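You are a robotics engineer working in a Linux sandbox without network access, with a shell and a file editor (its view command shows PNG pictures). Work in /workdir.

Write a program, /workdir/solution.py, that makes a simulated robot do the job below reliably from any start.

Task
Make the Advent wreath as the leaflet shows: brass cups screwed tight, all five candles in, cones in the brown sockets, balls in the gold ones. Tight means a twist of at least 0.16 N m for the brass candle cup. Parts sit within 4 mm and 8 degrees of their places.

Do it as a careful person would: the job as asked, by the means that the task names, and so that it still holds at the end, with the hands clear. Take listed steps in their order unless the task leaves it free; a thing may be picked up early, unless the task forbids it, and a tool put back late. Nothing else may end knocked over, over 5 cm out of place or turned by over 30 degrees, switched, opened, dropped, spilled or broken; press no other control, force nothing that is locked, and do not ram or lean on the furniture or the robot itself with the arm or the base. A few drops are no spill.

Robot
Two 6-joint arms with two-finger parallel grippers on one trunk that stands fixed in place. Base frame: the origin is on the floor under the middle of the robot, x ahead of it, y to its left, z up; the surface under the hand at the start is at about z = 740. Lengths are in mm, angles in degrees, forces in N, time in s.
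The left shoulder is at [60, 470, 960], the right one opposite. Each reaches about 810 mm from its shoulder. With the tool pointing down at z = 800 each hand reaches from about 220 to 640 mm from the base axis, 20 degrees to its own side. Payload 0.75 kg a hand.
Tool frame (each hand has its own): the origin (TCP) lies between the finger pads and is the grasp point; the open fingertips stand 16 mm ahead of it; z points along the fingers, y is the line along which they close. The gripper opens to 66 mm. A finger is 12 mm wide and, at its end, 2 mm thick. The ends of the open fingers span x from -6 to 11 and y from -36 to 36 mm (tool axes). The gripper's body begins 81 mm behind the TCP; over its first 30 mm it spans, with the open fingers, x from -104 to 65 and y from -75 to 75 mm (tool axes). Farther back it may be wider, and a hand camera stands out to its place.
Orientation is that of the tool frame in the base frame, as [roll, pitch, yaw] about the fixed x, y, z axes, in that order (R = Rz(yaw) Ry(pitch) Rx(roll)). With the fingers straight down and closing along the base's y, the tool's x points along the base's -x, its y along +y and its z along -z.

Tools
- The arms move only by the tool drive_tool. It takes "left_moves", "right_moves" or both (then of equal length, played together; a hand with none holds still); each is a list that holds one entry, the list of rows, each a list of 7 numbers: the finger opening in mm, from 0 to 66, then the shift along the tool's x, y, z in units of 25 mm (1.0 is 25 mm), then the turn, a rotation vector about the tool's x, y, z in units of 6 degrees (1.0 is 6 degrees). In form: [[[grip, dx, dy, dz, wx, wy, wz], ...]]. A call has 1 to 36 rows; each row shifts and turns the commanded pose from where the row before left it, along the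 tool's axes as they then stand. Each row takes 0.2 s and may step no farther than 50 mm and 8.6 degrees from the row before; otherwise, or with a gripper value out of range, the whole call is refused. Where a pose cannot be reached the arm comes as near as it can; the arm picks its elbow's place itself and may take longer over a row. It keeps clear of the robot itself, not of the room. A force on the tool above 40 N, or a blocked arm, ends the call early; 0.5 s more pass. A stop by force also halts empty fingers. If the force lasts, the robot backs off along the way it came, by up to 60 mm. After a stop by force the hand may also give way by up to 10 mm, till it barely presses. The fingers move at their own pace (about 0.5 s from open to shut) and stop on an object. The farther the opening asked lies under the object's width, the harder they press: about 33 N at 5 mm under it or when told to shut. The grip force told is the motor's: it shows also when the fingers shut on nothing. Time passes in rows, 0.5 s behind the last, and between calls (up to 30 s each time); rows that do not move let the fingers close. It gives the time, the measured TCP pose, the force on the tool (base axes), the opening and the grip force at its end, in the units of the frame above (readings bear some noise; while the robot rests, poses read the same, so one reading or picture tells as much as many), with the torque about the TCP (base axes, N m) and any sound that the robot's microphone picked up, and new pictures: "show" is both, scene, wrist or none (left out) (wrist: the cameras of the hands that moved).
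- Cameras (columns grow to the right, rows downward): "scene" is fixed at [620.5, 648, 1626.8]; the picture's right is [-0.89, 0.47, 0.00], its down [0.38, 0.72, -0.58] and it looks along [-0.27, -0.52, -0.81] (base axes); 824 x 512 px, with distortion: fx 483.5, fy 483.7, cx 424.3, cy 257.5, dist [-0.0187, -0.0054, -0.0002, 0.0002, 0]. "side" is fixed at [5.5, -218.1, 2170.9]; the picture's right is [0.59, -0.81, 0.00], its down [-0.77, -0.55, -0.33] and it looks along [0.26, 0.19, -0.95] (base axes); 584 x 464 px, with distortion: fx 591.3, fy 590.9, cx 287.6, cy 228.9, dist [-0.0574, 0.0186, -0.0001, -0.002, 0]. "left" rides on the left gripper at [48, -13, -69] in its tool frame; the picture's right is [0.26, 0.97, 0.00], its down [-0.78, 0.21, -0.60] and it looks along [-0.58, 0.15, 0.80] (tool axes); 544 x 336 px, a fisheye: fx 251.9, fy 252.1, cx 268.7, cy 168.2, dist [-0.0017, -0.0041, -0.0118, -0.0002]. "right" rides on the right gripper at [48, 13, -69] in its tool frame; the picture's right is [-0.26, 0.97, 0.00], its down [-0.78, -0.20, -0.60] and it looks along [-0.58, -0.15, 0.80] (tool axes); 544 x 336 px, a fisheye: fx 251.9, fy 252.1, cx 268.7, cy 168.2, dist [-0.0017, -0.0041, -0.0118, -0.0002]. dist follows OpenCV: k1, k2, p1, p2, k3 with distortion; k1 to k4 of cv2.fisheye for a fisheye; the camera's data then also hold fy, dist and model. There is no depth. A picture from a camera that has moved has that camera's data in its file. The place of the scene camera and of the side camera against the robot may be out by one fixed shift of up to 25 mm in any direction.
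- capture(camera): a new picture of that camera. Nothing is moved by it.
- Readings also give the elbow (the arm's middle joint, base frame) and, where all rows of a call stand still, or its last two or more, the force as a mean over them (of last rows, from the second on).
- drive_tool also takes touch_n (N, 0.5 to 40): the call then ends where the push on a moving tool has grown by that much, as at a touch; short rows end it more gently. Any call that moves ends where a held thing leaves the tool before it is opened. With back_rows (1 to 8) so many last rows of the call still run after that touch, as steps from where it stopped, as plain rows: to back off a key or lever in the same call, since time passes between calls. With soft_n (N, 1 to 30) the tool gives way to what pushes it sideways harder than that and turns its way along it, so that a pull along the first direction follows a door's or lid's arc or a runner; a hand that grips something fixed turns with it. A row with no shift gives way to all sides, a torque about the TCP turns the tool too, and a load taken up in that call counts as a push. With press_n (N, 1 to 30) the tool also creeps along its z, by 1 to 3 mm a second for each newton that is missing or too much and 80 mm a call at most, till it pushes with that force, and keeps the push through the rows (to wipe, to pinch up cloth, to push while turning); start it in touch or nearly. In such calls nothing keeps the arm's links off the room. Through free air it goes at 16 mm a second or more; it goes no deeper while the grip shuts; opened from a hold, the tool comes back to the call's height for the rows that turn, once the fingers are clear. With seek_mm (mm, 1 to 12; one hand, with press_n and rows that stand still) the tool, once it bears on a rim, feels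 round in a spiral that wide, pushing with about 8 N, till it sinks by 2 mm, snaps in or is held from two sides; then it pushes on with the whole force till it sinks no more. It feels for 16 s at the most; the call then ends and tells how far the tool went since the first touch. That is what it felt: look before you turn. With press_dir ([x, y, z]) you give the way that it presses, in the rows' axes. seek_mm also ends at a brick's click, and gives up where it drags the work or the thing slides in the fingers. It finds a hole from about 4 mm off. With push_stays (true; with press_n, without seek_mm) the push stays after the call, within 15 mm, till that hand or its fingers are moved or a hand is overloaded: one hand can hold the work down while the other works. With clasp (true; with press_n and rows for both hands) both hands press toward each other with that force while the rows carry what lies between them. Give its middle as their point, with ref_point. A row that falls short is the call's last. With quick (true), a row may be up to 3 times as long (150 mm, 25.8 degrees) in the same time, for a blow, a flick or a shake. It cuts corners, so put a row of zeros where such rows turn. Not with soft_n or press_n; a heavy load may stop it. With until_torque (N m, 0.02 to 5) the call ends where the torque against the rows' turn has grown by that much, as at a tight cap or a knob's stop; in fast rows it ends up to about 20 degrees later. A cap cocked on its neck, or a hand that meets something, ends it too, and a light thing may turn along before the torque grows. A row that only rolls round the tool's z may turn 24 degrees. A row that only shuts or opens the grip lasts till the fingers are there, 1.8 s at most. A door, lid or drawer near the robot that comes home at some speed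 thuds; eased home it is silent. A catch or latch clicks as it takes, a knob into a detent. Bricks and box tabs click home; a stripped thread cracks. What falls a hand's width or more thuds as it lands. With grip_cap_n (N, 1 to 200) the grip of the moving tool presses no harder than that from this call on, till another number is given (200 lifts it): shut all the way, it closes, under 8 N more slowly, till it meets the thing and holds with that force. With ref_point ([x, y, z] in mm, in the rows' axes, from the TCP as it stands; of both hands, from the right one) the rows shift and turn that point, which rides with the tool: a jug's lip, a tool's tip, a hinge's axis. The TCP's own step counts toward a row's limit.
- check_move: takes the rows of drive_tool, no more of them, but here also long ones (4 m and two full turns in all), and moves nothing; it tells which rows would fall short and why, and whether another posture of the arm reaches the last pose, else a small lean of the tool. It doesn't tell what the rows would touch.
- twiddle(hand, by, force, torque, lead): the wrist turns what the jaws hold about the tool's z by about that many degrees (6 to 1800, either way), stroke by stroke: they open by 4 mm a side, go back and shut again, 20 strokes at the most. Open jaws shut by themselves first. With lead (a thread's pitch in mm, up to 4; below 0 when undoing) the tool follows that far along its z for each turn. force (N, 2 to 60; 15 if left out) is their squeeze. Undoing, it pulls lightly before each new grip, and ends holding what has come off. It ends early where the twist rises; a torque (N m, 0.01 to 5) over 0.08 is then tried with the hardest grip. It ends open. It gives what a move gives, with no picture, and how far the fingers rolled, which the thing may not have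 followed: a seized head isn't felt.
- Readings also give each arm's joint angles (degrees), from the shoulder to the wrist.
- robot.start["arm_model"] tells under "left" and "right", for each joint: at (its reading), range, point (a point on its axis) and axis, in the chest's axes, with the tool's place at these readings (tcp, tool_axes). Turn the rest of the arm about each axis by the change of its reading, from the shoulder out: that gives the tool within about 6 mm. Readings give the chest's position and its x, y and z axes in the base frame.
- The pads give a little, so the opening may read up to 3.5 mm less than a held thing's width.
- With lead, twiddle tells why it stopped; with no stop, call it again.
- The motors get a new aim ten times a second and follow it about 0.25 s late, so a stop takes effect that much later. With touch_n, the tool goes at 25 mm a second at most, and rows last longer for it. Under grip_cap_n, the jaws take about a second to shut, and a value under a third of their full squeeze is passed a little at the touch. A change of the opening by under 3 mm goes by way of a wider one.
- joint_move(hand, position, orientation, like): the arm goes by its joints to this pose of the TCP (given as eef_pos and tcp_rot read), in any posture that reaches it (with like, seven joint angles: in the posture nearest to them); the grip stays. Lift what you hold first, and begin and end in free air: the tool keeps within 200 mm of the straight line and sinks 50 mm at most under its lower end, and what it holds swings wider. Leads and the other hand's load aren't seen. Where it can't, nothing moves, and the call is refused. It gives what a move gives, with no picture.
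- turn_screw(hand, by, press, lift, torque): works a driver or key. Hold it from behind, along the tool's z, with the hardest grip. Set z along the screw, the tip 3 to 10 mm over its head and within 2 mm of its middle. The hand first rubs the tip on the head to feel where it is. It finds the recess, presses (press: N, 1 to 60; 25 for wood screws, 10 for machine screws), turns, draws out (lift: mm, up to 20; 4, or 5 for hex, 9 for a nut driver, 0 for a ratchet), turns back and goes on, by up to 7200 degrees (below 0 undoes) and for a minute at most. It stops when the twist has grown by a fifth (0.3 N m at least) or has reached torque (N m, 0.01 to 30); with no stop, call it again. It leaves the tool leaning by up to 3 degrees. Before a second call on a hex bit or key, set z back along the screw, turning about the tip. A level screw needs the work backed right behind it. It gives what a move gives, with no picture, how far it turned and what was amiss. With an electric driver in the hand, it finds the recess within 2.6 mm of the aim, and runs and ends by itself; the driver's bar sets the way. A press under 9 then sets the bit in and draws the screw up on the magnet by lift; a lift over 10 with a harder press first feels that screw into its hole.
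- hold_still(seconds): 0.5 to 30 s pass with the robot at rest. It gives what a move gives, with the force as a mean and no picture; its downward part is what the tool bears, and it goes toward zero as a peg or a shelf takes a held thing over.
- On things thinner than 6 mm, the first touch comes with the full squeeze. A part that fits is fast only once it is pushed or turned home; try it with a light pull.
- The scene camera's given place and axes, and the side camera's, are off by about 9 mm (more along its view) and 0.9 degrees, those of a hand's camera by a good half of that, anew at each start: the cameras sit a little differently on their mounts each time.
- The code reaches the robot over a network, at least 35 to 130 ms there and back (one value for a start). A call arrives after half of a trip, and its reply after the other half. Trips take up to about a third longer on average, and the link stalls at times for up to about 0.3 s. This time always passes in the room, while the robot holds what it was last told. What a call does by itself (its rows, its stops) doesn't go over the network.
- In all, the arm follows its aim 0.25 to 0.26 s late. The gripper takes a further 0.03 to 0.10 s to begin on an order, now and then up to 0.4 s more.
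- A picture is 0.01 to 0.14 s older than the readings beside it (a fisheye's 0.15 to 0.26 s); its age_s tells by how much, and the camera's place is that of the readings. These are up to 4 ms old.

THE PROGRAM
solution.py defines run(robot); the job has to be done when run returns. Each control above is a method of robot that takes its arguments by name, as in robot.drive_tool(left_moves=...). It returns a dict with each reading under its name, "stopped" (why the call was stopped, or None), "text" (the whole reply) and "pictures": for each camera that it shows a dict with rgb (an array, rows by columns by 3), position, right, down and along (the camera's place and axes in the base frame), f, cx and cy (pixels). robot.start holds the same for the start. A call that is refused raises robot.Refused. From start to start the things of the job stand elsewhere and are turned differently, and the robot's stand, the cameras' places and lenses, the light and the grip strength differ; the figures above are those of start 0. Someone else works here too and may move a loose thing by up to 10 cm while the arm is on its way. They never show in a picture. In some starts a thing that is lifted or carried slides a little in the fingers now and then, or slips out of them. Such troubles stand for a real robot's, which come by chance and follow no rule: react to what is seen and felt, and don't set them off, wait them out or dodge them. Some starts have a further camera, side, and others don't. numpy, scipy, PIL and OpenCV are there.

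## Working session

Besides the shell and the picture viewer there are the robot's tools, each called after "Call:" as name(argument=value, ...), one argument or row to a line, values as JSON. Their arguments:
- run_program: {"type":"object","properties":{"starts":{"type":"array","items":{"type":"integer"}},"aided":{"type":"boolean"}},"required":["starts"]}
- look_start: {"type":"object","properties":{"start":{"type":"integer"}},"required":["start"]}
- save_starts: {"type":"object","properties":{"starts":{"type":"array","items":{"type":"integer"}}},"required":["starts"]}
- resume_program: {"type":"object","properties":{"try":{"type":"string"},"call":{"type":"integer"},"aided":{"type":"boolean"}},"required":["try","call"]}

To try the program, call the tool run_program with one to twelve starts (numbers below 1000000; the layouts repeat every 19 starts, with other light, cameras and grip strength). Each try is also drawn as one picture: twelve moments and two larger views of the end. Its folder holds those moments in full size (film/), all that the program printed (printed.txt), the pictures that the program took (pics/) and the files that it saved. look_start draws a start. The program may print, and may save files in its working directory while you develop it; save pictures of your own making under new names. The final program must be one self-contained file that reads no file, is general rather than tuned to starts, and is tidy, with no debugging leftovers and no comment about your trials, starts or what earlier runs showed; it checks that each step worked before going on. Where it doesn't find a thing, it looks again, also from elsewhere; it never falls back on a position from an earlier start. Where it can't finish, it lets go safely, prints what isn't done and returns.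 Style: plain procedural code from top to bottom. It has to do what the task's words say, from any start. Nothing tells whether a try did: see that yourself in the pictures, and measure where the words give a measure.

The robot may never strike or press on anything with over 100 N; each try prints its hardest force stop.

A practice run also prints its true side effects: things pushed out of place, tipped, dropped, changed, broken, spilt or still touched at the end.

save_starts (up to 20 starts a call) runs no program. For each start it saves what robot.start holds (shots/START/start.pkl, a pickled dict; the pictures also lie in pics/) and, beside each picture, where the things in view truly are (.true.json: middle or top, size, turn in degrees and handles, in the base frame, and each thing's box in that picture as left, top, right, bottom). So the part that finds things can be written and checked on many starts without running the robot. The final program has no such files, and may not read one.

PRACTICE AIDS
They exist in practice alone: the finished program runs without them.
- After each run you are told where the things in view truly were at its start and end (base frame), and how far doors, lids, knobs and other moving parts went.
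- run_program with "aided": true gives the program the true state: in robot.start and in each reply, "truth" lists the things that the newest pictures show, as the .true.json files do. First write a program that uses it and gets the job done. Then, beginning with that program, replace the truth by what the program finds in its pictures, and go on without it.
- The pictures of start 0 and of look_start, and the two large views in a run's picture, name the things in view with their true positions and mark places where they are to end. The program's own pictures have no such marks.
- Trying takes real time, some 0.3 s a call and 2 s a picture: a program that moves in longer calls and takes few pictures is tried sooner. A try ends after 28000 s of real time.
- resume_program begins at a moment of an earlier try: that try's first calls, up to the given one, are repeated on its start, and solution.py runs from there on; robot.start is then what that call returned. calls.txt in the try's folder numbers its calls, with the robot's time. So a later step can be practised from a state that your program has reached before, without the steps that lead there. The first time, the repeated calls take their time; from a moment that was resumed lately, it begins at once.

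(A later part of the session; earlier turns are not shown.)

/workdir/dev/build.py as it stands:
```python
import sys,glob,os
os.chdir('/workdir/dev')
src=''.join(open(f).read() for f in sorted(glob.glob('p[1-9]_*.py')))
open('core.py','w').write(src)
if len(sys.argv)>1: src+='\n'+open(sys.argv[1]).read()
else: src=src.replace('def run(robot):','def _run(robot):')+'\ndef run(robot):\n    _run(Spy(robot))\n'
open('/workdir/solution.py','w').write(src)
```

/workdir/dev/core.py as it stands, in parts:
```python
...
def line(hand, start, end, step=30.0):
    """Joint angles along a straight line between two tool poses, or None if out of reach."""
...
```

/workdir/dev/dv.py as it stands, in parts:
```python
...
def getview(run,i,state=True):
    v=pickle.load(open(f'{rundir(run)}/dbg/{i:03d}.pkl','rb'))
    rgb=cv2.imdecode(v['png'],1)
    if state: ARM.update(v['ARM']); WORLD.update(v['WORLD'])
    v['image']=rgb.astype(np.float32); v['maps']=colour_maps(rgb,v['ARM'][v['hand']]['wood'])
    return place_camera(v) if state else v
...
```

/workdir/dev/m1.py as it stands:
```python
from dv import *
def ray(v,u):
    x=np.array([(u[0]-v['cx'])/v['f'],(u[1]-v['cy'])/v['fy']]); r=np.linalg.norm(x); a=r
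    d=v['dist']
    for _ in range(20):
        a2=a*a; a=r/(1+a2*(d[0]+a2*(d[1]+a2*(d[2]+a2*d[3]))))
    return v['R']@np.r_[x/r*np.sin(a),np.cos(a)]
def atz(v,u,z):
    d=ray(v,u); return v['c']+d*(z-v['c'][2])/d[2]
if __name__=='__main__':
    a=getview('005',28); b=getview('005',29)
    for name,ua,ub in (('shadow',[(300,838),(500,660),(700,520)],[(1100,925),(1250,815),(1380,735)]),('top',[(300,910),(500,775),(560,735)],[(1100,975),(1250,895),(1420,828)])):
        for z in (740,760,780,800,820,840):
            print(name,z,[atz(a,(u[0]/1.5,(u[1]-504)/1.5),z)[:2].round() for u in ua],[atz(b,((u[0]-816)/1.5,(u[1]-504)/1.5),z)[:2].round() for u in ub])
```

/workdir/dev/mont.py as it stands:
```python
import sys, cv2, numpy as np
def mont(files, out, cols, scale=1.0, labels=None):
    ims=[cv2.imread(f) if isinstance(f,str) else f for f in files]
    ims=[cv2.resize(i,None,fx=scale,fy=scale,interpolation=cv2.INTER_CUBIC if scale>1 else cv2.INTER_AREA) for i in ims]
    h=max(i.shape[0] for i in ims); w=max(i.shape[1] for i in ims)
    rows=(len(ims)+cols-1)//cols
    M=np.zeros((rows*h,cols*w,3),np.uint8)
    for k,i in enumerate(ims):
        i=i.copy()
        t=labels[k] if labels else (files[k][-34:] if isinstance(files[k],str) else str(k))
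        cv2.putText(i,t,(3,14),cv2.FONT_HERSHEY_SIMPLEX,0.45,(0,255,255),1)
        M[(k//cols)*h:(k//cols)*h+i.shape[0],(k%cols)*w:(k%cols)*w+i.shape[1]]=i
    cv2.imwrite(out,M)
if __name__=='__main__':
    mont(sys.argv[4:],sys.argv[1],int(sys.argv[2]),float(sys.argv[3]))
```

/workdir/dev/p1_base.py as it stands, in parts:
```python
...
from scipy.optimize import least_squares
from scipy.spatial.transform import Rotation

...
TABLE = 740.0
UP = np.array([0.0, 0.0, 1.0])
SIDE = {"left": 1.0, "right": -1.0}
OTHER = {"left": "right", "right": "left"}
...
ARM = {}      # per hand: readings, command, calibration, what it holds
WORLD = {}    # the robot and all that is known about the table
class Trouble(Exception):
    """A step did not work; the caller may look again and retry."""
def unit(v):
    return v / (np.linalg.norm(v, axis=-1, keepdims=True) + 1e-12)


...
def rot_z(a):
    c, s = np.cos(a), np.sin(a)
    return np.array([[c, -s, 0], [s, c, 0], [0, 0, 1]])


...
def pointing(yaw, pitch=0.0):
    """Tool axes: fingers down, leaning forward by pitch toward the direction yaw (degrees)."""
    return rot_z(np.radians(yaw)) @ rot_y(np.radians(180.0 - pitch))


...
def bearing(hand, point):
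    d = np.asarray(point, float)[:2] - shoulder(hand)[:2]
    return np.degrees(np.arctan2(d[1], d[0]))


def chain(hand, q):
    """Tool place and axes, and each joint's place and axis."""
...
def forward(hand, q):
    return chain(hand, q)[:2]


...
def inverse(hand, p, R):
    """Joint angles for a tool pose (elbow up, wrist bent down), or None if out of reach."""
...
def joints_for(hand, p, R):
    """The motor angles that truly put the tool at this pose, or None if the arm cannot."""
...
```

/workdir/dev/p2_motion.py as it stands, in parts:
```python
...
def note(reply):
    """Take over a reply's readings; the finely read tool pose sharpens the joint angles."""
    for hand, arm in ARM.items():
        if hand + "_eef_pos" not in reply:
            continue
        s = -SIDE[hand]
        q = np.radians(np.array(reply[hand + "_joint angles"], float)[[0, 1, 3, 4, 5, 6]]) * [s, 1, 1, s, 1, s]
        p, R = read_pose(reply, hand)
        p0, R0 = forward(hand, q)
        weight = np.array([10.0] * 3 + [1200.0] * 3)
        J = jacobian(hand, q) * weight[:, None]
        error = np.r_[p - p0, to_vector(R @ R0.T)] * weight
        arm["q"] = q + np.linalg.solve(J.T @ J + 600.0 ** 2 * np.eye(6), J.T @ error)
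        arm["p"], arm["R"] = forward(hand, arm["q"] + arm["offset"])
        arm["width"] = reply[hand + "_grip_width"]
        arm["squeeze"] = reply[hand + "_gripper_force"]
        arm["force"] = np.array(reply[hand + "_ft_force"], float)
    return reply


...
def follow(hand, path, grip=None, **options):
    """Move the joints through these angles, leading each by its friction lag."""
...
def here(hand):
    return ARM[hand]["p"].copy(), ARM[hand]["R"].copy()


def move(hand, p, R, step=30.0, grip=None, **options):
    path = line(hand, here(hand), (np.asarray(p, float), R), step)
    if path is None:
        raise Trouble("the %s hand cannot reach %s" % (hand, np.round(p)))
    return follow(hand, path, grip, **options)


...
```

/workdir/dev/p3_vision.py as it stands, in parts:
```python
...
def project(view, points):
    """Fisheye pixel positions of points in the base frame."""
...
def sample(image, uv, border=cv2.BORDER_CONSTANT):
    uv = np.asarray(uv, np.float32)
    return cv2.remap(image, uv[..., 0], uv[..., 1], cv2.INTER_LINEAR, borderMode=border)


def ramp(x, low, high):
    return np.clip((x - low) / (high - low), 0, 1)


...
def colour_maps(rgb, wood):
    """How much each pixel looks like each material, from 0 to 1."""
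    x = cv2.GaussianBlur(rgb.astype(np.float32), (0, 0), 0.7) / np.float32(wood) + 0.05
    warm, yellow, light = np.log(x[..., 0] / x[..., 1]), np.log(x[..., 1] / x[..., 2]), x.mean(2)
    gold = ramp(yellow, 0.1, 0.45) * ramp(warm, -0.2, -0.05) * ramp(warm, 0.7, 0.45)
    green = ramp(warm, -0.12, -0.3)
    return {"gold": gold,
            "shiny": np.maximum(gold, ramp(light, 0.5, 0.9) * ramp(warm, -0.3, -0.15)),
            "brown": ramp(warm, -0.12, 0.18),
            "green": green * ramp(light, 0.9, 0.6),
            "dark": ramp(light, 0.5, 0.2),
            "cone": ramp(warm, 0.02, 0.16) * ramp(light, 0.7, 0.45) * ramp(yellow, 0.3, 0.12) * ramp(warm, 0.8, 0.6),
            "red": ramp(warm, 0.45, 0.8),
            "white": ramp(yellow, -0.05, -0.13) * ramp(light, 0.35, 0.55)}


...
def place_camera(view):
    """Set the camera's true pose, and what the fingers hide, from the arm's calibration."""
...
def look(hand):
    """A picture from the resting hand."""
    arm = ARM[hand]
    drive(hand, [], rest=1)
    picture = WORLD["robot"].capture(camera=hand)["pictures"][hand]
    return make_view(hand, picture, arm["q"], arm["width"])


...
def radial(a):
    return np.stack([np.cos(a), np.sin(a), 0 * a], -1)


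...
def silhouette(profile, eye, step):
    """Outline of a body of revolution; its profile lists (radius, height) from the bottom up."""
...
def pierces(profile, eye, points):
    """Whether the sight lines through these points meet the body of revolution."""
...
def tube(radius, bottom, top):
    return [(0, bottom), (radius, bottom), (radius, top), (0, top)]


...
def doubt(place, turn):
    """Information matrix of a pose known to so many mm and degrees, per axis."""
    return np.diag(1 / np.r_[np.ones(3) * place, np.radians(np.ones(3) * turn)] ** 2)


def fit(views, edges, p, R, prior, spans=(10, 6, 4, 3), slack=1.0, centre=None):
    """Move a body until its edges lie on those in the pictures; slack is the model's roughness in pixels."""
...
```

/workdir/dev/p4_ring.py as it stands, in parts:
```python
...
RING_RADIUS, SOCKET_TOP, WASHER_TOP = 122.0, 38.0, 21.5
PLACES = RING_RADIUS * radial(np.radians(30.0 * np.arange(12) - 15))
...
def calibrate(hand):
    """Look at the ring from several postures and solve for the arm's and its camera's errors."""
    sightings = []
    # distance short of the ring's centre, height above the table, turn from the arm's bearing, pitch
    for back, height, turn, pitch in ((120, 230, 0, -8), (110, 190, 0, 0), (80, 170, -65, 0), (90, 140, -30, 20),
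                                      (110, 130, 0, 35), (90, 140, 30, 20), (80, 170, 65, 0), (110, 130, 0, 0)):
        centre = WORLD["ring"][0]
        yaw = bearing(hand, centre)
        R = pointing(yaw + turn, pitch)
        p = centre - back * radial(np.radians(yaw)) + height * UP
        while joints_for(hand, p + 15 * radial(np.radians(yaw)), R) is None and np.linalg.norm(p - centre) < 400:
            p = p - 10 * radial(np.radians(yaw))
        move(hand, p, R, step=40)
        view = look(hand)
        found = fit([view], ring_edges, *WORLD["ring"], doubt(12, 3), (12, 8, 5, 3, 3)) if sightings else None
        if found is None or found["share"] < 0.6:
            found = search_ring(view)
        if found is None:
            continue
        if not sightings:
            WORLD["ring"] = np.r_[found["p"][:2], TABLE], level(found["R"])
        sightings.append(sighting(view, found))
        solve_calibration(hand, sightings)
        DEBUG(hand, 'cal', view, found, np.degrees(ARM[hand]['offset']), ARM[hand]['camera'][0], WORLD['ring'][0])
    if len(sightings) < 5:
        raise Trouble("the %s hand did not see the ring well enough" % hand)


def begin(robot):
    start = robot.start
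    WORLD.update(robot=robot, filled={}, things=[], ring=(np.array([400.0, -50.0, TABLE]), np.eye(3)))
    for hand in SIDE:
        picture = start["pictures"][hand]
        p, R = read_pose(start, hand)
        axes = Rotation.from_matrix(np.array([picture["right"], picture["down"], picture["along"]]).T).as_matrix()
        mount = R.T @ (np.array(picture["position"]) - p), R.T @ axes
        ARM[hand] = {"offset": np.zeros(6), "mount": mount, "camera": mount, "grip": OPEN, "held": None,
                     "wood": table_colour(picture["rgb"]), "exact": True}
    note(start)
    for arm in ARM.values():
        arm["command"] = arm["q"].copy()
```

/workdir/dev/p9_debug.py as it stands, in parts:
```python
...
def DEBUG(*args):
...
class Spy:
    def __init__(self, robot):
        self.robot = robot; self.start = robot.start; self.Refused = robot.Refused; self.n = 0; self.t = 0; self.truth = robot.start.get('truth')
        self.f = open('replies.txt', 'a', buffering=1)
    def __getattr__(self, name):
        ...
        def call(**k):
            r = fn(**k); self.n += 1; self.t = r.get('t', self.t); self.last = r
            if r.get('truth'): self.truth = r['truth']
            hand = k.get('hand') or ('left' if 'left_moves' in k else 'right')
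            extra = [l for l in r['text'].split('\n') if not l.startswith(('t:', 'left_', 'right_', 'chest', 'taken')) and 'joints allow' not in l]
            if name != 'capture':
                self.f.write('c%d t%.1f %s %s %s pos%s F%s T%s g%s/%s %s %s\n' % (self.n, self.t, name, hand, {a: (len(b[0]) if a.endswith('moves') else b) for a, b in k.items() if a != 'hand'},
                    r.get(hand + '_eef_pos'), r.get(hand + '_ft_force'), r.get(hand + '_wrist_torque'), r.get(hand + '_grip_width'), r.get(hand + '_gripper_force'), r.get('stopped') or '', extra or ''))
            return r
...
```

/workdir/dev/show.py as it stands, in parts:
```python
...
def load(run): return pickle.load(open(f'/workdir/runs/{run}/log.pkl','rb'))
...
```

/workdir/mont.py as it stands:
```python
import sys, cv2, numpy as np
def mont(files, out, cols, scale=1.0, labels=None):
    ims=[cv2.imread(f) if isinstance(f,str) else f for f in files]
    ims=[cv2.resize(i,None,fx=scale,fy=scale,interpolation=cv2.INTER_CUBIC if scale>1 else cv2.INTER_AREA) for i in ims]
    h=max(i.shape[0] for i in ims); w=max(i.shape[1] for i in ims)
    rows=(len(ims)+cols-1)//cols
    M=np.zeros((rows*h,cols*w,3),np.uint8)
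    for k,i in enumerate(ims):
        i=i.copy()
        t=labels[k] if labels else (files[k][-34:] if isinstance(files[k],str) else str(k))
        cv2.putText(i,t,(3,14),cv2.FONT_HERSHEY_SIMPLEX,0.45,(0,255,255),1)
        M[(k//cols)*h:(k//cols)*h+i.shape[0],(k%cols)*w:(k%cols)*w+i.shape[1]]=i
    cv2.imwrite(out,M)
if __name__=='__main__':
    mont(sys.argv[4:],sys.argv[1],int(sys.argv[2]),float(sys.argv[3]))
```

View /workdir/v/m1.png

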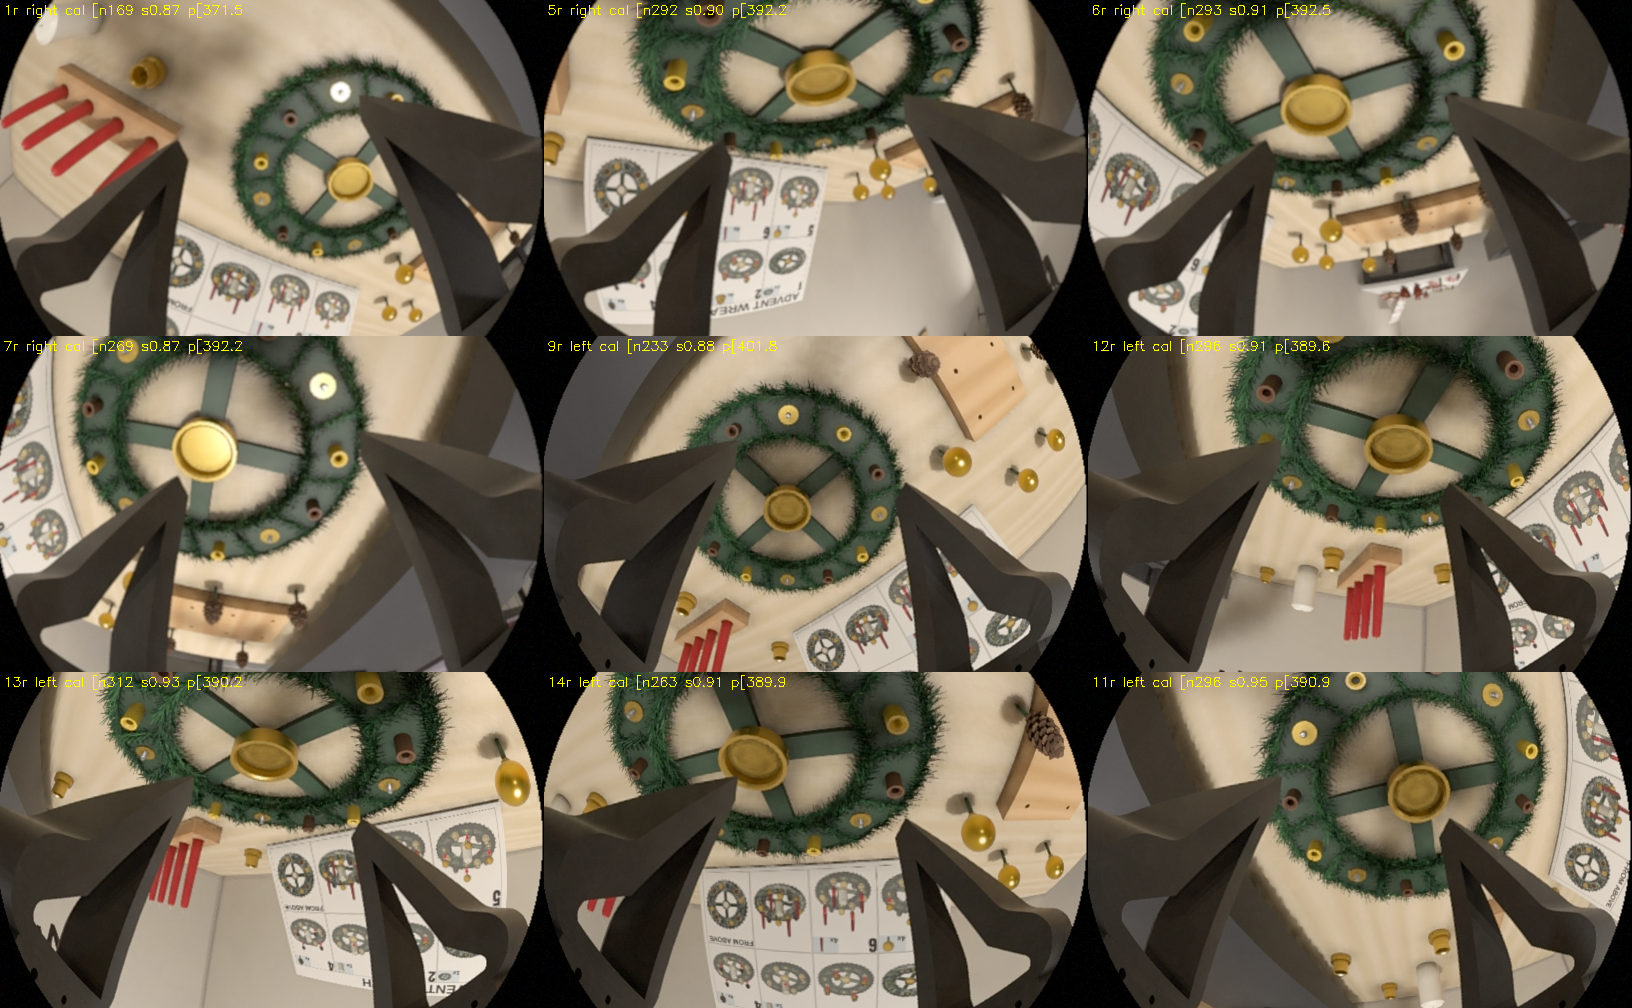

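```bash
cd /workdir/dev; cat > m5.py <<'EOF'
from dv import *
from m1 import ray,atz
def tri(*obs):
    A=np.zeros((3,3));b=np.zeros(3)
    for v,u in obs:
        d=ray(v,u);M=np.eye(3)-np.outer(d,d);A+=M;b+=M@v['c']
    return np.linalg.solve(A,b).round()
a=getview('005',5);b=getview('005',13);c=getview('005',12);d=getview('005',27);e=getview('005',14)
print(atz(a,(44,138),740),atz(b,(267,174),740),atz(e,(705-544,871-672),740),'|',atz(a,(284,167),740),atz(b,(498,129),740))
print('top neg',tri((a,(56,322)),(b,(297,302))),tri((d,((1218-816)/1.5,427/1.5)),(b,(297,302))))
print('corner',atz(b,(222,203),740),atz(c,(337,271),740),atz(d,((858-816)/1.5,243/1.5),740))
print('back',atz(d,((1172-816)/1.5,203/1.5),740))
import pickle
ims=[]
for s in range(19):
    st=pickle.load(open(f'/workdir/shots/{s}/start.pkl','rb')); P=st['pictures']['scene']
    xs=np.arange(950,100,-3.);ys=np.arange(720,-850,-3.)
    X,Y=np.meshgrid(xs,ys,indexing='ij');Q=(np.stack([X,Y,0*X+740],-1)-P['position'])@np.array([P['right'],P['down'],P['along']]).T
    x=Q[...,0]/Q[...,2];y=Q[...,1]/Q[...,2];r2=x*x+y*y;k=1+P['dist'][0]*r2+P['dist'][1]*r2*r2
    im=cv2.remap(P['rgb'],np.float32(P['cx']+P['f']*x*k),np.float32(P['cy']+P['fy']*y*k),1)[:,:,::-1].copy()
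    for yy in (-700,-600): cv2.line(im,(int((720-yy)/3),0),(int((720-yy)/3),999),(255,255,0),1)
    for xx in (180,800): cv2.line(im,(0,int((950-xx)/3)),(999,int((950-xx)/3)),(255,255,0),1)
    ims.append(im)
mont(ims,'/workdir/v/m1.png',4,.85)
EOF
python3 m5.py
```

```text
[ 620.8  -191.94  740.  ] [ 621.08 -198.    740.  ] [ 628.64 -190.3   740.  ] | [586.95 229.41 740.  ] [591.04 229.41 740.  ]
top neg [ 787. -198. 1012.] [ 761. -180. 1006.]
corner [ 827.95 -621.63  740.  ] [ 846.66 -638.24  740.  ] [ 825.33 -633.03  740.  ]
back [ 800.18 -178.68  740.  ]
```

View /workdir/v/m1.png

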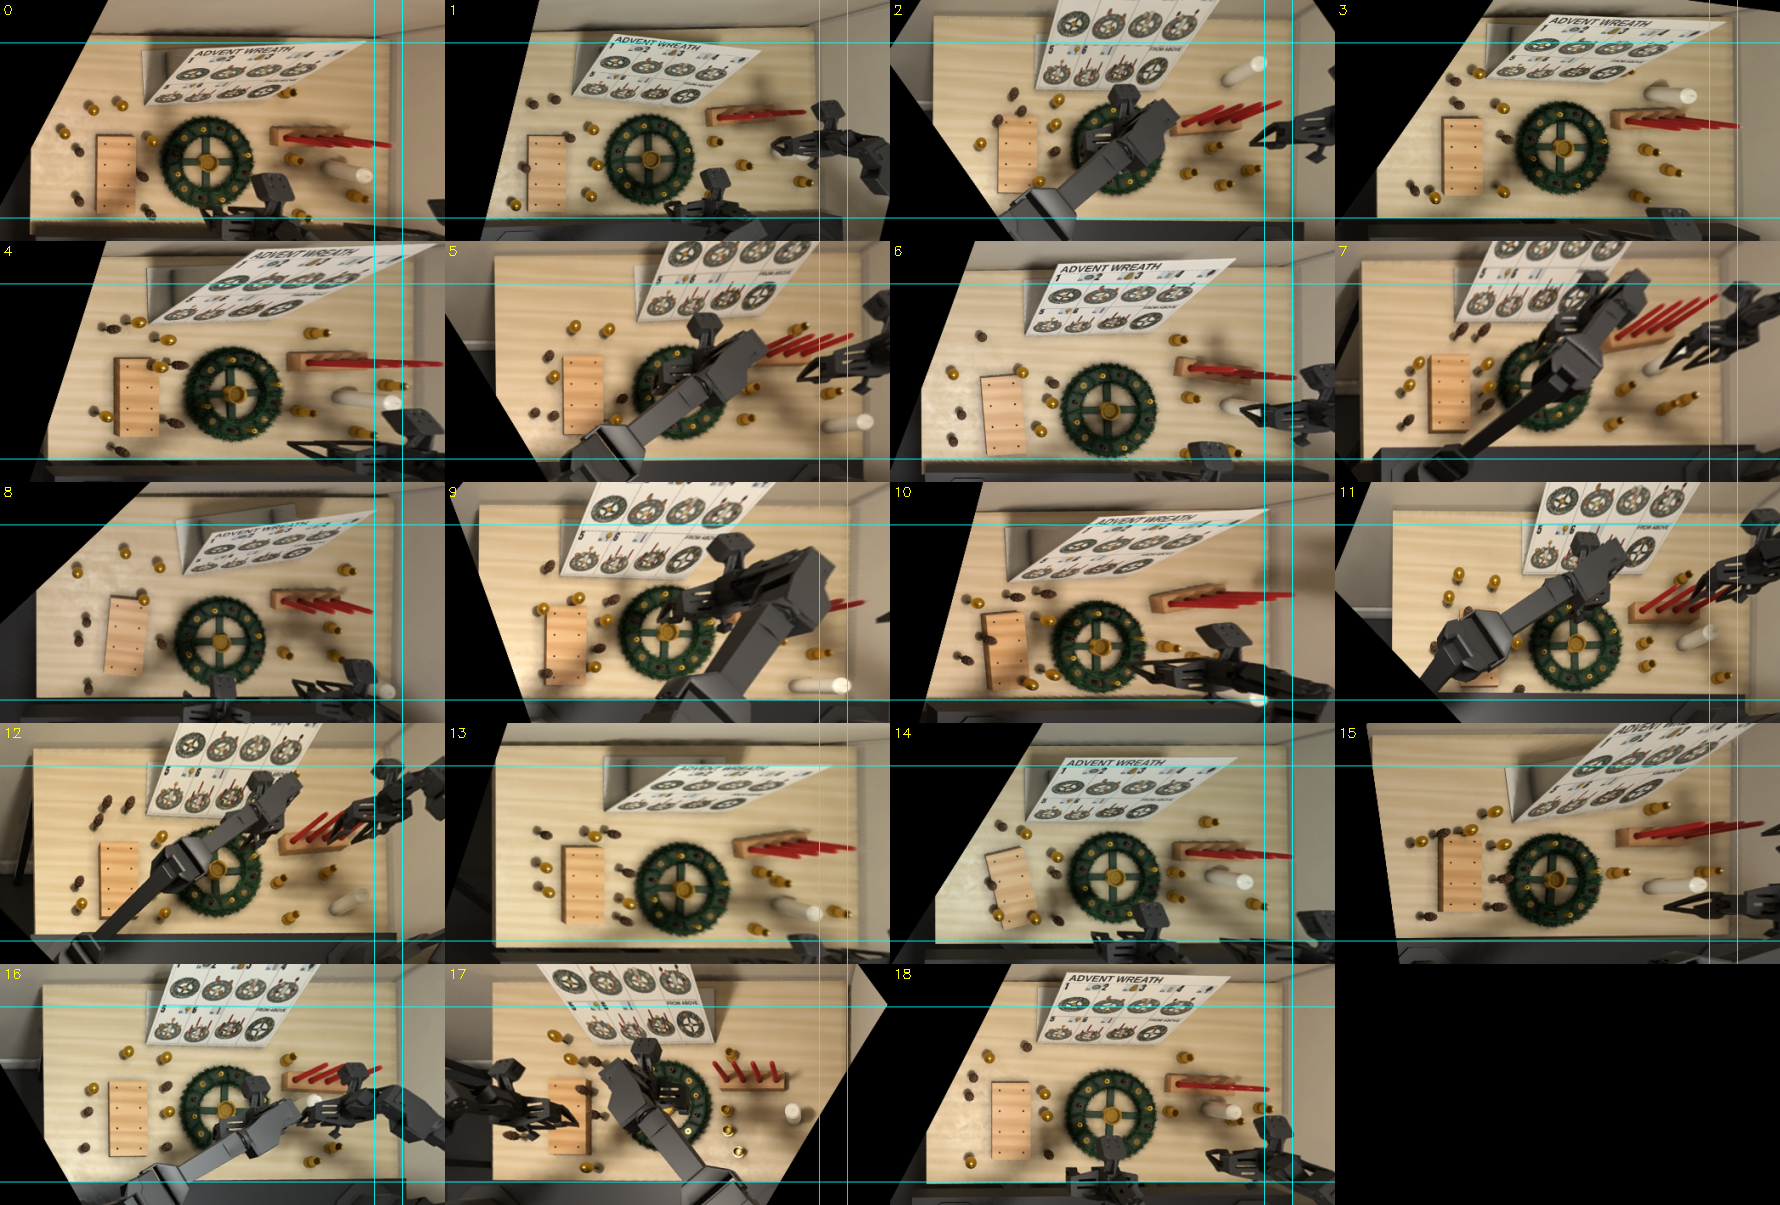

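```bash
cd /workdir/dev; cat > p5_things.py <<'EOF'


# ---------------------------------------------------------------- the parts

PICKS = ("cone", "ball")
COUNT = {"cup": 4, "pillar": 1, "cone": 4, "ball": 4, "candle": 4}
COLOUR = {"cup": "gold", "pillar": "white", "cone": "cone", "ball": "gold", "candle": "red"}
SHAPE = {"cup": [(0, 0), (20, 0), (20, 11), (14, 11), (14, 36), (0, 36)],
         "pillar": tube(25, 0, 100),
         "cone": [(0, 24), (9, 25), (14.5, 31), (16, 39), (14.5, 49), (11, 57), (6.5, 64), (3, 69), (0, 69)],
         "ball": [(19 * np.sin(a), 48 - 19 * np.cos(a)) for a in np.radians(np.arange(0, 181, 15))],
         "candle": [(0, 0), (10.5, 0), (10.5, 20), (7.2, 142), (5, 150), (0, 150)]}
STEM = tube(2.75, 0, 26)
# Each part as a few balls along its axis: height and radius.
BLOBS = {"cup": [(8, 18), (26, 14)], "pillar": [(25, 24), (50, 24), (75, 24)], "cone": [(38, 15), (55, 11)],
         "ball": [(48, 19)], "candle": [(50, 9), (80, 8), (110, 8), (140, 7)]}
RACK_FLOOR, RACK_TOP = 6.0, 32.0
LEAFLET_WIDTH, LEAFLET_LEAN, LEAFLET_HEIGHT = 424.0, np.radians(18), 285.0


def size(kind):
    """A part's greatest radius and its height."""
    return np.max(SHAPE[kind], axis=0)


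def part_edges(kind, above=-1.0):
    """The edges of a part from some height up, as seen from an eye in its own frame."""
    def edges(eye):
        step = np.linalg.norm(eye - size(kind)[1] / 2 * UP) / 90
        P, M = silhouette(SHAPE[kind], eye, step)
        found = [(P[P[:, 2] > above], M[P[:, 2] > above], COLOUR[kind], 0)]
        if kind in PICKS:
            P, M = silhouette(STEM, eye, step / 2)
            keep = (P[:, 2] > above) & (P[:, 2] < 21) & ~pierces(SHAPE[kind], eye, P + 3 * UP)
            found.append((P[keep], M[keep], "stem", 1))
        return found
    return edges


def fit_standing(views, kind, p, off_by=6.0):
    """Fit a part that stands upright about here."""
    edges = part_edges(kind, RACK_TOP if kind == "candle" else -1.0)
    scale = max(v["f"] / np.linalg.norm(v["c"] - p) for v in views)
    spans = np.maximum(3, np.round(off_by * scale * np.array([1.3, 0.8, 0.4, 0.2])))
    return fit(views, edges, p, np.eye(3), doubt([off_by, off_by, 1.0], 0.7), spans,
               slack=max(1.0, 0.9 * scale) if kind == "cone" else 1.0)


def votes(views, kind, xs, ys):
    """For each spot of the table, how much the pictures look as if the part stood there."""
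    X, Y = np.meshgrid(xs, ys, indexing="ij")
    ground = np.stack([X, Y, np.full_like(X, TABLE)], -1)
    total, weight = np.zeros(X.shape), np.zeros(X.shape)
    for view in views:
        inside, outside = [], []
        for z, r in BLOBS[kind]:
            centre = ground + z * UP
            sight = unit(centre - view["c"])
            side = unit(np.cross(sight, UP))
            rise = np.cross(side, sight)
            inside += [centre + 0.6 * r * d for d in (side, -side, rise, -rise)]
            outside += [centre + (r + 7) * d for d in (side, -side)]
            if z == BLOBS[kind][-1][0]:
                outside.append(centre + (r + 14) * rise)
            if z == BLOBS[kind][0][0] and kind != "candle":
                outside.append(centre - (r + 14) * rise)
        uv = [project(view, P) for P in inside + outside]
        value = [sample(view["maps"][COLOUR[kind]], u) for u in uv]
        seen = np.min([sample(view["free"], u) for u in uv], 0) * (300 / np.linalg.norm(ground - view["c"], axis=-1)) ** 2
        total += seen * (np.mean(value[:len(inside)], 0) - np.mean(value[len(inside):], 0))
        weight += seen
    return total / (weight + 0.15)


def candidates(views, kind, xs, ys, most):
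    """The likeliest standing places of a kind of part, each checked by its outline."""
    score = votes(views, kind, xs, ys)
    X, Y = np.meshgrid(xs, ys, indexing="ij")
    ground = np.stack([X, Y, np.full_like(X, TABLE)], -1)
    score[(np.linalg.norm(ground - WORLD["ring"][0], axis=-1) < 150) | (leaflet_distance(ground + 10 * UP) < 5)] = 0
    found = []
    for _ in range(most):
        i = np.unravel_index(np.argmax(score), score.shape)
        vote, p = score[i], ground[i] + RACK_FLOOR * (kind == "candle") * UP
        if vote < 0.15:
            break
        score[np.linalg.norm(ground - ground[i], axis=-1) < size(kind)[0] + 18] = 0
        near = sorted(views, key=lambda v: np.linalg.norm(v["c"] - p) + 1e3 * (not shows(v, kind, p)))[:3]
        outline = fit_standing(near, kind, p)
        found.append({"kind": kind, "p": np.r_[outline["p"][:2], p[2]], "score": vote * outline["share"], "place": None})
    return found


def shows(view, kind, p):
    """Whether a part standing here would be in the picture, clear of the fingers."""
    points = [p + z * UP + r * d for z, r in BLOBS[kind] for d in np.vstack([np.eye(3), -np.eye(3)])]
    return sample(view["free"], project(view, points)[None]).mean() > 0.9


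def list_parts(views):
    """Choose the best candidates from the whole table, one to a spot and as many as the job has."""
    xs, ys = np.arange(PLATFORM_EDGE + 10, 780, 5.0), np.arange(-720.0, 660, 5.0)
    found = [c for kind, n in COUNT.items() for c in candidates(views, kind, xs, ys, n + 5)]
    things = [t for t in WORLD["things"] if t["place"] is not None]
    for c in sorted(found, key=lambda c: -c["score"]):
        wanted = sum(t["kind"] == c["kind"] for t in things) < COUNT[c["kind"]]
        if wanted and c["score"] > 0.15 and all(np.linalg.norm((c["p"] - t["p"])[:2]) > 30 for t in things):
            things.append(c)
    WORLD["things"] = things
    DEBUG('parts', [(c['kind'], c['p'][:2].round().tolist(), round(c['score'], 2), any(c is t for t in things)) for c in sorted(found, key=lambda c: -c["score"])])


def leaflet_distance(points):
    """How far points are from the leaflet, a tent card whose frame lies amid its front foot."""
    p, R = WORLD["leaflet"]
    x, y, z = np.moveaxis((points - p) @ R, -1, 0)
    depth = LEAFLET_HEIGHT * np.tan(LEAFLET_LEAN)
    face = (np.abs(x - depth) - depth) * np.cos(LEAFLET_LEAN) + z * np.sin(LEAFLET_LEAN)
    gaps = np.array([np.maximum(face, z - LEAFLET_HEIGHT), np.abs(y) - LEAFLET_WIDTH / 2])
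    return np.where(gaps.min(0) > 0, np.hypot(*gaps), gaps.max(0))


def find_leaflet(views):
    """Place the leaflet where white card meets the table along its foot and both its sides."""
    slope, half = np.array([np.sin(LEAFLET_LEAN), 0, np.cos(LEAFLET_LEAN)]), LEAFLET_WIDTH / 2
    across = np.array([0.0, 1.0, 0.0])
    rim = [(y * across, -slope) for y in np.linspace(-190, 190, 12)]
    rim += [(s * half * across + h * slope, s * across) for s in (1, -1) for h in (10, 25, 40, 55, 70)]
    P, out = (np.array(x) for x in zip(*rim))
    X, Y = np.meshgrid(np.arange(150.0, 330, 5), np.arange(-160.0, 161, 8))
    feet = WORLD["ring"][0] + np.stack([X.ravel(), Y.ravel(), 0 * X.ravel()], -1)
    best = []
    for yaw in np.radians(np.arange(-20, 21, 2)):
        score = np.zeros(len(feet))
        for view in views:
            uv = [project(view, feet[:, None] + (P + d * out) @ rot_z(yaw).T) for d in (-6, 8)]
            white = [sample(view["maps"]["white"], u) for u in uv]
            score += ((white[0] - white[1]) * sample(view["free"], uv[0]) * sample(view["free"], uv[1])).sum(1)
        best.append((score.max(), yaw, int(score.argmax())))
    score, yaw, i = max(best)
    WORLD["leaflet"] = feet[i], rot_z(yaw)
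    DEBUG('leaflet', feet[i], np.degrees(yaw), score)
EOF
cat > p6_plan.py <<'EOF'


# ---------------------------------------------------------------- keeping clear

PLATFORM_EDGE, PLATFORM_TOP = 181.0, 835.0
WALL_FROM_RING = 620.0
# Sections of a finger: tool z, least and greatest tool x, inner and outer face beyond the pad.
FINGER_SECTIONS = [(16, -2, 9, 0, 2), (5, -6, 12, 0.5, 7), (-8, -11, 15, 1, 13), (-22, -17, 19, 2, 19),
                   (-36, -22, 24, 3, 25), (-50, -28, 28, 4, 28), (-65, -26, 22, 4, 26)]
FINGER_BALLS = np.array([(x, y, z, 1) for z, x0, x1, *faces in FINGER_SECTIONS for y in faces
                         for x in np.linspace(x0, x1, int((x1 - x0) / 14) + 2)], float)
BODY_BALLS = np.array([(x, y, -85, 13) for x in (-16, 10) for y in np.linspace(-65, 65, 9)]
                      + [(x, y, -117, 21) for x in (-100, -72) for y in (-10, 10)]
                      + [(-45, 0, -122, 16), (-8, 0, -118, 30), (0, 0, -160, 42), (0, 0, -200, 40)], float)


def arm_balls(hand, q, width):
    """Balls (x, y, z, radius) that cover the hand, what it holds and the forearm."""
    p, R, joints, _ = chain(hand, q + ARM[hand]["offset"])
    side, held = -13 * SIDE[hand], ARM[hand]["held"]
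    finger = FINGER_BALLS + [0, width / 2, 0, 0]
    balls = [finger, finger * [1, -1, 1, 1], BODY_BALLS, [(55, side, -83, 13), (35, side, -90, 12)]]
    if held:
        radius, height = size(held["kind"])
        levels = [(6, 6)] + BLOBS[held["kind"]] if held["kind"] in PICKS else \
            [(z, radius) for z in np.arange(radius / 2, height, radius)]
        balls.append([(*(held["p"] + z * held["R"][:, 2]), r) for z, r in levels])
    balls = np.concatenate(balls)
    balls[:, :3] = p + balls[:, :3] @ R.T
    forearm = [(*(joints[3] + s * (joints[2] - joints[3])), 42) for s in (0.2, 0.4, 0.6, 0.8, 1.0)]
    return np.vstack([balls, forearm])


def posts(ignore=None):
    """All that stands on the table, as upright cylinders (x, y, radius, top)."""
    p, R = WORLD["ring"]
    rows = [(*(p + R @ place)[:2], 7.5, TABLE + SOCKET_TOP) for k, place in enumerate(PLACES) if k % 3 < 2]
    rows += [(*(p + R @ place)[:2], 36, TABLE + 24) for place in PLACES] + [(*p[:2], 31, TABLE + 23)]
    rows += [(*spot[:2], 36, TABLE + RACK_TOP) for spot in WORLD["rack"]]
    for thing in WORLD["things"]:
        if thing is not ignore:
            (radius, height), (x, y, z) = size(thing["kind"]), thing["p"]
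            if thing["kind"] == "cup":
                rows += [(x, y, radius, z + 11), (x, y, 14, z + height)]
            elif thing["kind"] == "candle":
                rows += [(x, y, radius, z + 60), (x, y, 9, z + height + 6)]
            else:
                rows.append((x, y, radius, z + height + 8 * (thing["kind"] == "pillar")))
    return np.array(rows)


def clearance_gauge(hand, width, ignore=None):
    """A function of the joint angles: the least gap between this arm and everything else."""
    cylinders, other = posts(ignore), ARM[OTHER[hand]]
    beside = arm_balls(OTHER[hand], other["q"], other["width"])[::2]

    def clearance(q):
        balls = arm_balls(hand, q, width)
        P, r = balls[:, :3], balls[:, 3]
        out = np.hypot(P[:, :1] - cylinders[:, 0], P[:, 1:2] - cylinders[:, 1]) - cylinders[:, 2]
        over = P[:, 2:] - cylinders[:, 3]
        gaps = [np.where((out > 0) & (over > 0), np.hypot(out, over), np.maximum(out, over)).min(1),
                np.maximum(P[:, 0] - PLATFORM_EDGE, P[:, 2] - PLATFORM_TOP), P[:, 2] - TABLE + 6,
                P[:, 1] - WORLD["ring"][0][1] + WALL_FROM_RING, leaflet_distance(P),
                (cdist(P, beside[:, :3]) - beside[:, 3]).min(1) - 10]
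        return (np.min(gaps, 0) - r).min()
    return clearance


def upward(hand, q, height):
    """Joint angles straight up to a tool height, drawing in where the arm gets too short."""
    p, R = forward(hand, q + ARM[hand]["offset"])
    path = [q]
    for z in np.linspace(p[2], height, int(max(0, height - p[2] + 20) / 25) + 1)[1:]:
        p[2] = z
        for _ in range(12):
            q = joints_for(hand, p, R)
            if q is not None and np.abs(q - path[-1]).max() < 0.5:
                path.append(q)
                break
            p = p - 5 * radial(path[-1][0])
        else:
            break
    return path


def between(hand, q0, q1):
    """Joint angles evenly from one posture to another, in steps of about one drive row."""
    (p0, _), (p1, _) = forward(hand, q0), forward(hand, q1)
    n = int(max(np.linalg.norm(p1 - p0) / 36, np.degrees(np.abs(q1 - q0).max()) / 6)) + 1
    return [q0 + (q1 - q0) * k / n for k in range(1, n + 1)]


def travel(hand, p, R, grip=None, ignore=None):
    """Go up, across and down to a pose, by the lowest way that keeps clear of everything."""
    arm = ARM[hand]
    goal = joints_for(hand, p, R)
    if goal is None:
        raise Trouble("the %s hand cannot reach %s" % (hand, np.round(p)))
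    clearance = clearance_gauge(hand, max(arm["width"], grip or 0), ignore)
    leaving, arriving = min(clearance(arm["q"]), 14) - 4, min(clearance(goal), 14) - 4
    ways = []
    for height in np.arange(max(p[2], arm["p"][2]), 1160, 25):
        up, down = upward(hand, arm["q"], height), upward(hand, goal, height)[::-1]
        ends = min([clearance(q) - leaving for q in up] + [clearance(q) - arriving for q in down])
        for drawn_in in (0, 1, 2):
            middle = (up[-1] + down[0]) / 2 + drawn_in * np.radians([0, -12, 14, 0, 0, 0])
            across = between(hand, up[-1], middle) + between(hand, middle, down[0]) if drawn_in else \
                between(hand, up[-1], down[0])
            margin = min([ends] + [clearance(q) - 20 for q in [up[-1]] + across])
            ways.append((margin, up[1:] + across + down[1:]))
            if margin >= 0:
                break
        if margin >= 0:
            break
    margin, path = max(ways, key=lambda way: way[0])
    if margin < -12:
        raise Trouble("the %s hand has no clear way to %s" % (hand, np.round(p)))
    stopped = follow(hand, path, grip)
    if stopped:
        raise Trouble("the %s hand was stopped: %s" % (hand, stopped))


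def park(hand):
    travel(hand, np.array([250.0, 400 * SIDE[hand], 1030]), pointing(-20 * SIDE[hand]))


def best_yaw(hand, point, pitch, width, ignore=None, rise=60.0, lift=0.0):
    """The tool's best heading for coming straight down to a point: (merit, yaw), or None."""
    clearance = clearance_gauge(hand, width, ignore)
    options = []
    for turn in range(-165, 166, 15):
        yaw = bearing(hand, point) + turn
        R = pointing(yaw, pitch)
        postures = [joints_for(hand, point + z * UP, R) for z in (lift, (lift + rise) / 2, rise)]
        if any(q is None or q[4] < np.radians(18) or np.abs(q[[3, 5]]).max() > np.radians(155) for q in postures):
            continue
        stretch = max(0, 42 - np.degrees(postures[0][2]), 30 - np.degrees(postures[2][2]))
        gap = min(clearance(q) for q in postures)
        if gap > 2:
            options.append((min(gap, 14) - abs(turn) / 40 - stretch / 3, yaw))
    return max(options, default=None)
EOF
python3 - <<'EOF'
import re
def sub(f,a,b):
    s=open(f).read(); assert a in s,(f,a); open(f,'w').write(s.replace(a,b))
sub('p1_base.py','from scipy.spatial.transform','from scipy.spatial.distance import cdist\nfrom scipy.spatial.transform')
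sub('p3_vision.py','''            "dark": ramp(light, 0.5, 0.2),''','''            "stem": ramp(light, 0.5, 0.25) * ramp(warm, 0.0, -0.12),''')
sub('p2_motion.py','''arm["force"] = np.array(reply[hand + "_ft_force"], float)''','''arm["wrench"] = np.r_[reply[hand + "_ft_force"], reply[hand + "_wrist_torque"]]''')
sub('p4_ring.py','''things=[], ring=(np.array([400.0, -50.0, TABLE]), np.eye(3)))''','''things=[], rack=[], ring=(np.array([400.0, -50.0, TABLE]), np.eye(3)),
                 leaflet=(np.array([620.0, -50.0, TABLE]), np.eye(3)))''')
sub('p4_ring.py','''    sightings = []
''','''    sightings, views = [], []
''')
sub('p4_ring.py','''        view = look(hand)
        found = fit([view], ring_edges''','''        view = look(hand)
        views.append(view)
        found = fit([view], ring_edges''')
sub('p4_ring.py','''well enough" % hand)
''','''well enough" % hand)
    return [place_camera(view) for view in views]
''')
sub('p9_debug.py',"""            hand = k.get('hand')""","""            if name != 'capture':
                _pickle.dump((self.n, name, k, {a: b for a, b in r.items() if a not in ('pictures', 'truth')}, {h: ARM[h]['command'] for h in ARM}), self.raw); self.raw.flush()
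            hand = k.get('hand')""")
sub('p9_debug.py',"""self.f = open('replies.txt', 'a', buffering=1)""","""self.f = open('replies.txt', 'a', buffering=1); self.raw = open('raw.pkl', 'ab')""")
EOF
cat > x2.py <<'EOF'
def run(robot):
    robot=Spy(robot); begin(robot)
    views=[]
    def rest(h): move(h,[250,SIDE[h]*400,1030],pointing(-SIDE[h]*20),step=40)
    rest('left')
    for h in ('right','left'):
        s=SIDE[h]
        views+=calibrate(h)
        p,R=here(h); move(h,np.r_[p[:2],1000],R,step=40)
        for x,y,yaw,pitch in ((290,190,-20,-10),(450,270,0,0),(460,450,0,0),(290,460,0,-15),(270,380,-60,-15)):
            try: move(h,[x,s*y,1000],pointing(s*yaw,pitch),step=40)
            except Trouble as e: DEBUG(e); continue
            views.append(look(h)); DEBUG('survey',views[-1])
        rest(h)
    find_leaflet(views); list_parts(views); DEBUG('end',views[-1])
EOF
python3 build.py x2.py; python3 - <<'EOF'
from dv import *
import time
views=[getview('005',i) for i in range(1,17)]
getview('005',17); views=[place_camera(v) for v in views]
core.DEBUG=lambda *a:print(*a)
t=time.time();find_leaflet(views);print(time.time()-t); list_parts(views);print(time.time()-t)
for s,h in ((1,'left'),(-1,'right')):
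  for x,y,yaw,pitch in ((290,190,-20,-10),(450,270,0,0),(460,450,0,0),(290,460,0,-15),(270,380,-60,-15)): print(np.degrees(inverse(h,np.array([x,s*y,1000.]),pointing(s*yaw,pitch))))
EOF
```

```text
leaflet [609.53  19.48 740.  ] 4.0 138.27242827415466
4.128643989562988
parts [('ball', [468.0, 221.0], np.float64(0.83), True), ('cup', [636.0, -255.0], np.float64(0.82), True), ('cup', [406.0, -282.0], np.float64(0.8), True), ('cup', [282.0, -498.0], np.float64(0.75), True), ('candle', [481.0, -236.0], np.float64(0.73), True), ('ball', [583.0, 325.0], np.float64(0.69), True), ('candle', [482.0, -292.0], np.float64(0.59), True), ('candle', [480.0, -345.0], np.float64(0.5), True), ('ball', [568.0, 420.0], np.float64(0.42), True), ('ball', [490.0, 501.0], np.float64(0.4), True), ('candle', [528.0, -325.0], np.float64(0.33), True), ('cup', [216.0, -301.0], np.float64(0.33), True), ('cone', [349.0, 250.0], np.float64(0.32), True), ('candle', [501.0, -366.0], np.float64(0.26), False), ('candle', [496.0, -263.0], np.float64(0.24), False), ('candle', [628.0, -589.0], np.float64(0.17), False), ('candle', [641.0, -619.0], np.float64(0.17), False), ('cup', [207.0, -328.0], np.float64(0.14), False), ('candle', [668.0, -687.0], np.float64(0.14), False), ('ball', [234.0, -244.0], np.float64(0.12), False), ('cone', [218.0, 229.0], np.float64(0.11), False), ('cone', [428.0, 461.0], np.float64(0.11), False), ('ball', [284.0, -423.0], np.float64(0.1), False), ('ball', [391.0, -259.0], np.float64(0.09), False), ('cone', [263.0, 475.0], np.float64(0.09), False), ('cup', [286.0, -456.0], np.float64(0.09), False), ('cup', [497.0, 235.0], np.float64(0.09), False), ('ball', [500.0, 539.0], np.float64(0.08), False), ('ball', [587.0, -220.0], np.float64(0.08), False), ('cone', [438.0, 536.0], np.float64(0.07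), False), ('cup', [602.0, 468.0], np.float64(0.07), False), ('cone', [435.0, 500.0], np.float64(0.07), False), ('cup', [603.0, 344.0], np.float64(0.07), False), ('cone', [354.0, 284.0], np.float64(0.06), False), ('pillar', [619.0, -159.0], np.float64(0.04), False), ('cone', [268.0, 438.0], np.float64(0.04), False), ('pillar', [592.0, 108.0], np.float64(0.02), False), ('pillar', [605.0, 21.0], np.float64(0.02), False), ('cone', [200.0, 264.0], np.float64(0.02), False), ('pillar', [725.0, -236.0], np.float64(0.02), False), ('pillar', [591.0, 211.0], np.float64(0.02), False), ('pillar', [609.0, -75.0], np.float64(0.02), False)]
15.399133682250977
[-48.02   7.34  92.87  -4.68  88.64 -27.55]
[-27.15  16.02  80.13   0.    83.85 -27.15]
[-2.86  8.71 90.44  0.   80.85 -2.86]
[ -2.03 -12.94 116.97  -0.53  90.96  -1.97]
[-29.75 -14.89 118.82   7.49  89.11  29.28]
[48.02  7.34 92.87  4.68 88.64 27.55]
[27.15 16.02 80.13 -0.   83.85 27.15]
[ 2.86  8.71 90.44 -0.   80.85  2.86]
[  2.03 -12.94 116.97   0.53  90.96   1.97]
[ 29.75 -14.89 118.82  -7.49  89.11 -29.28]
```

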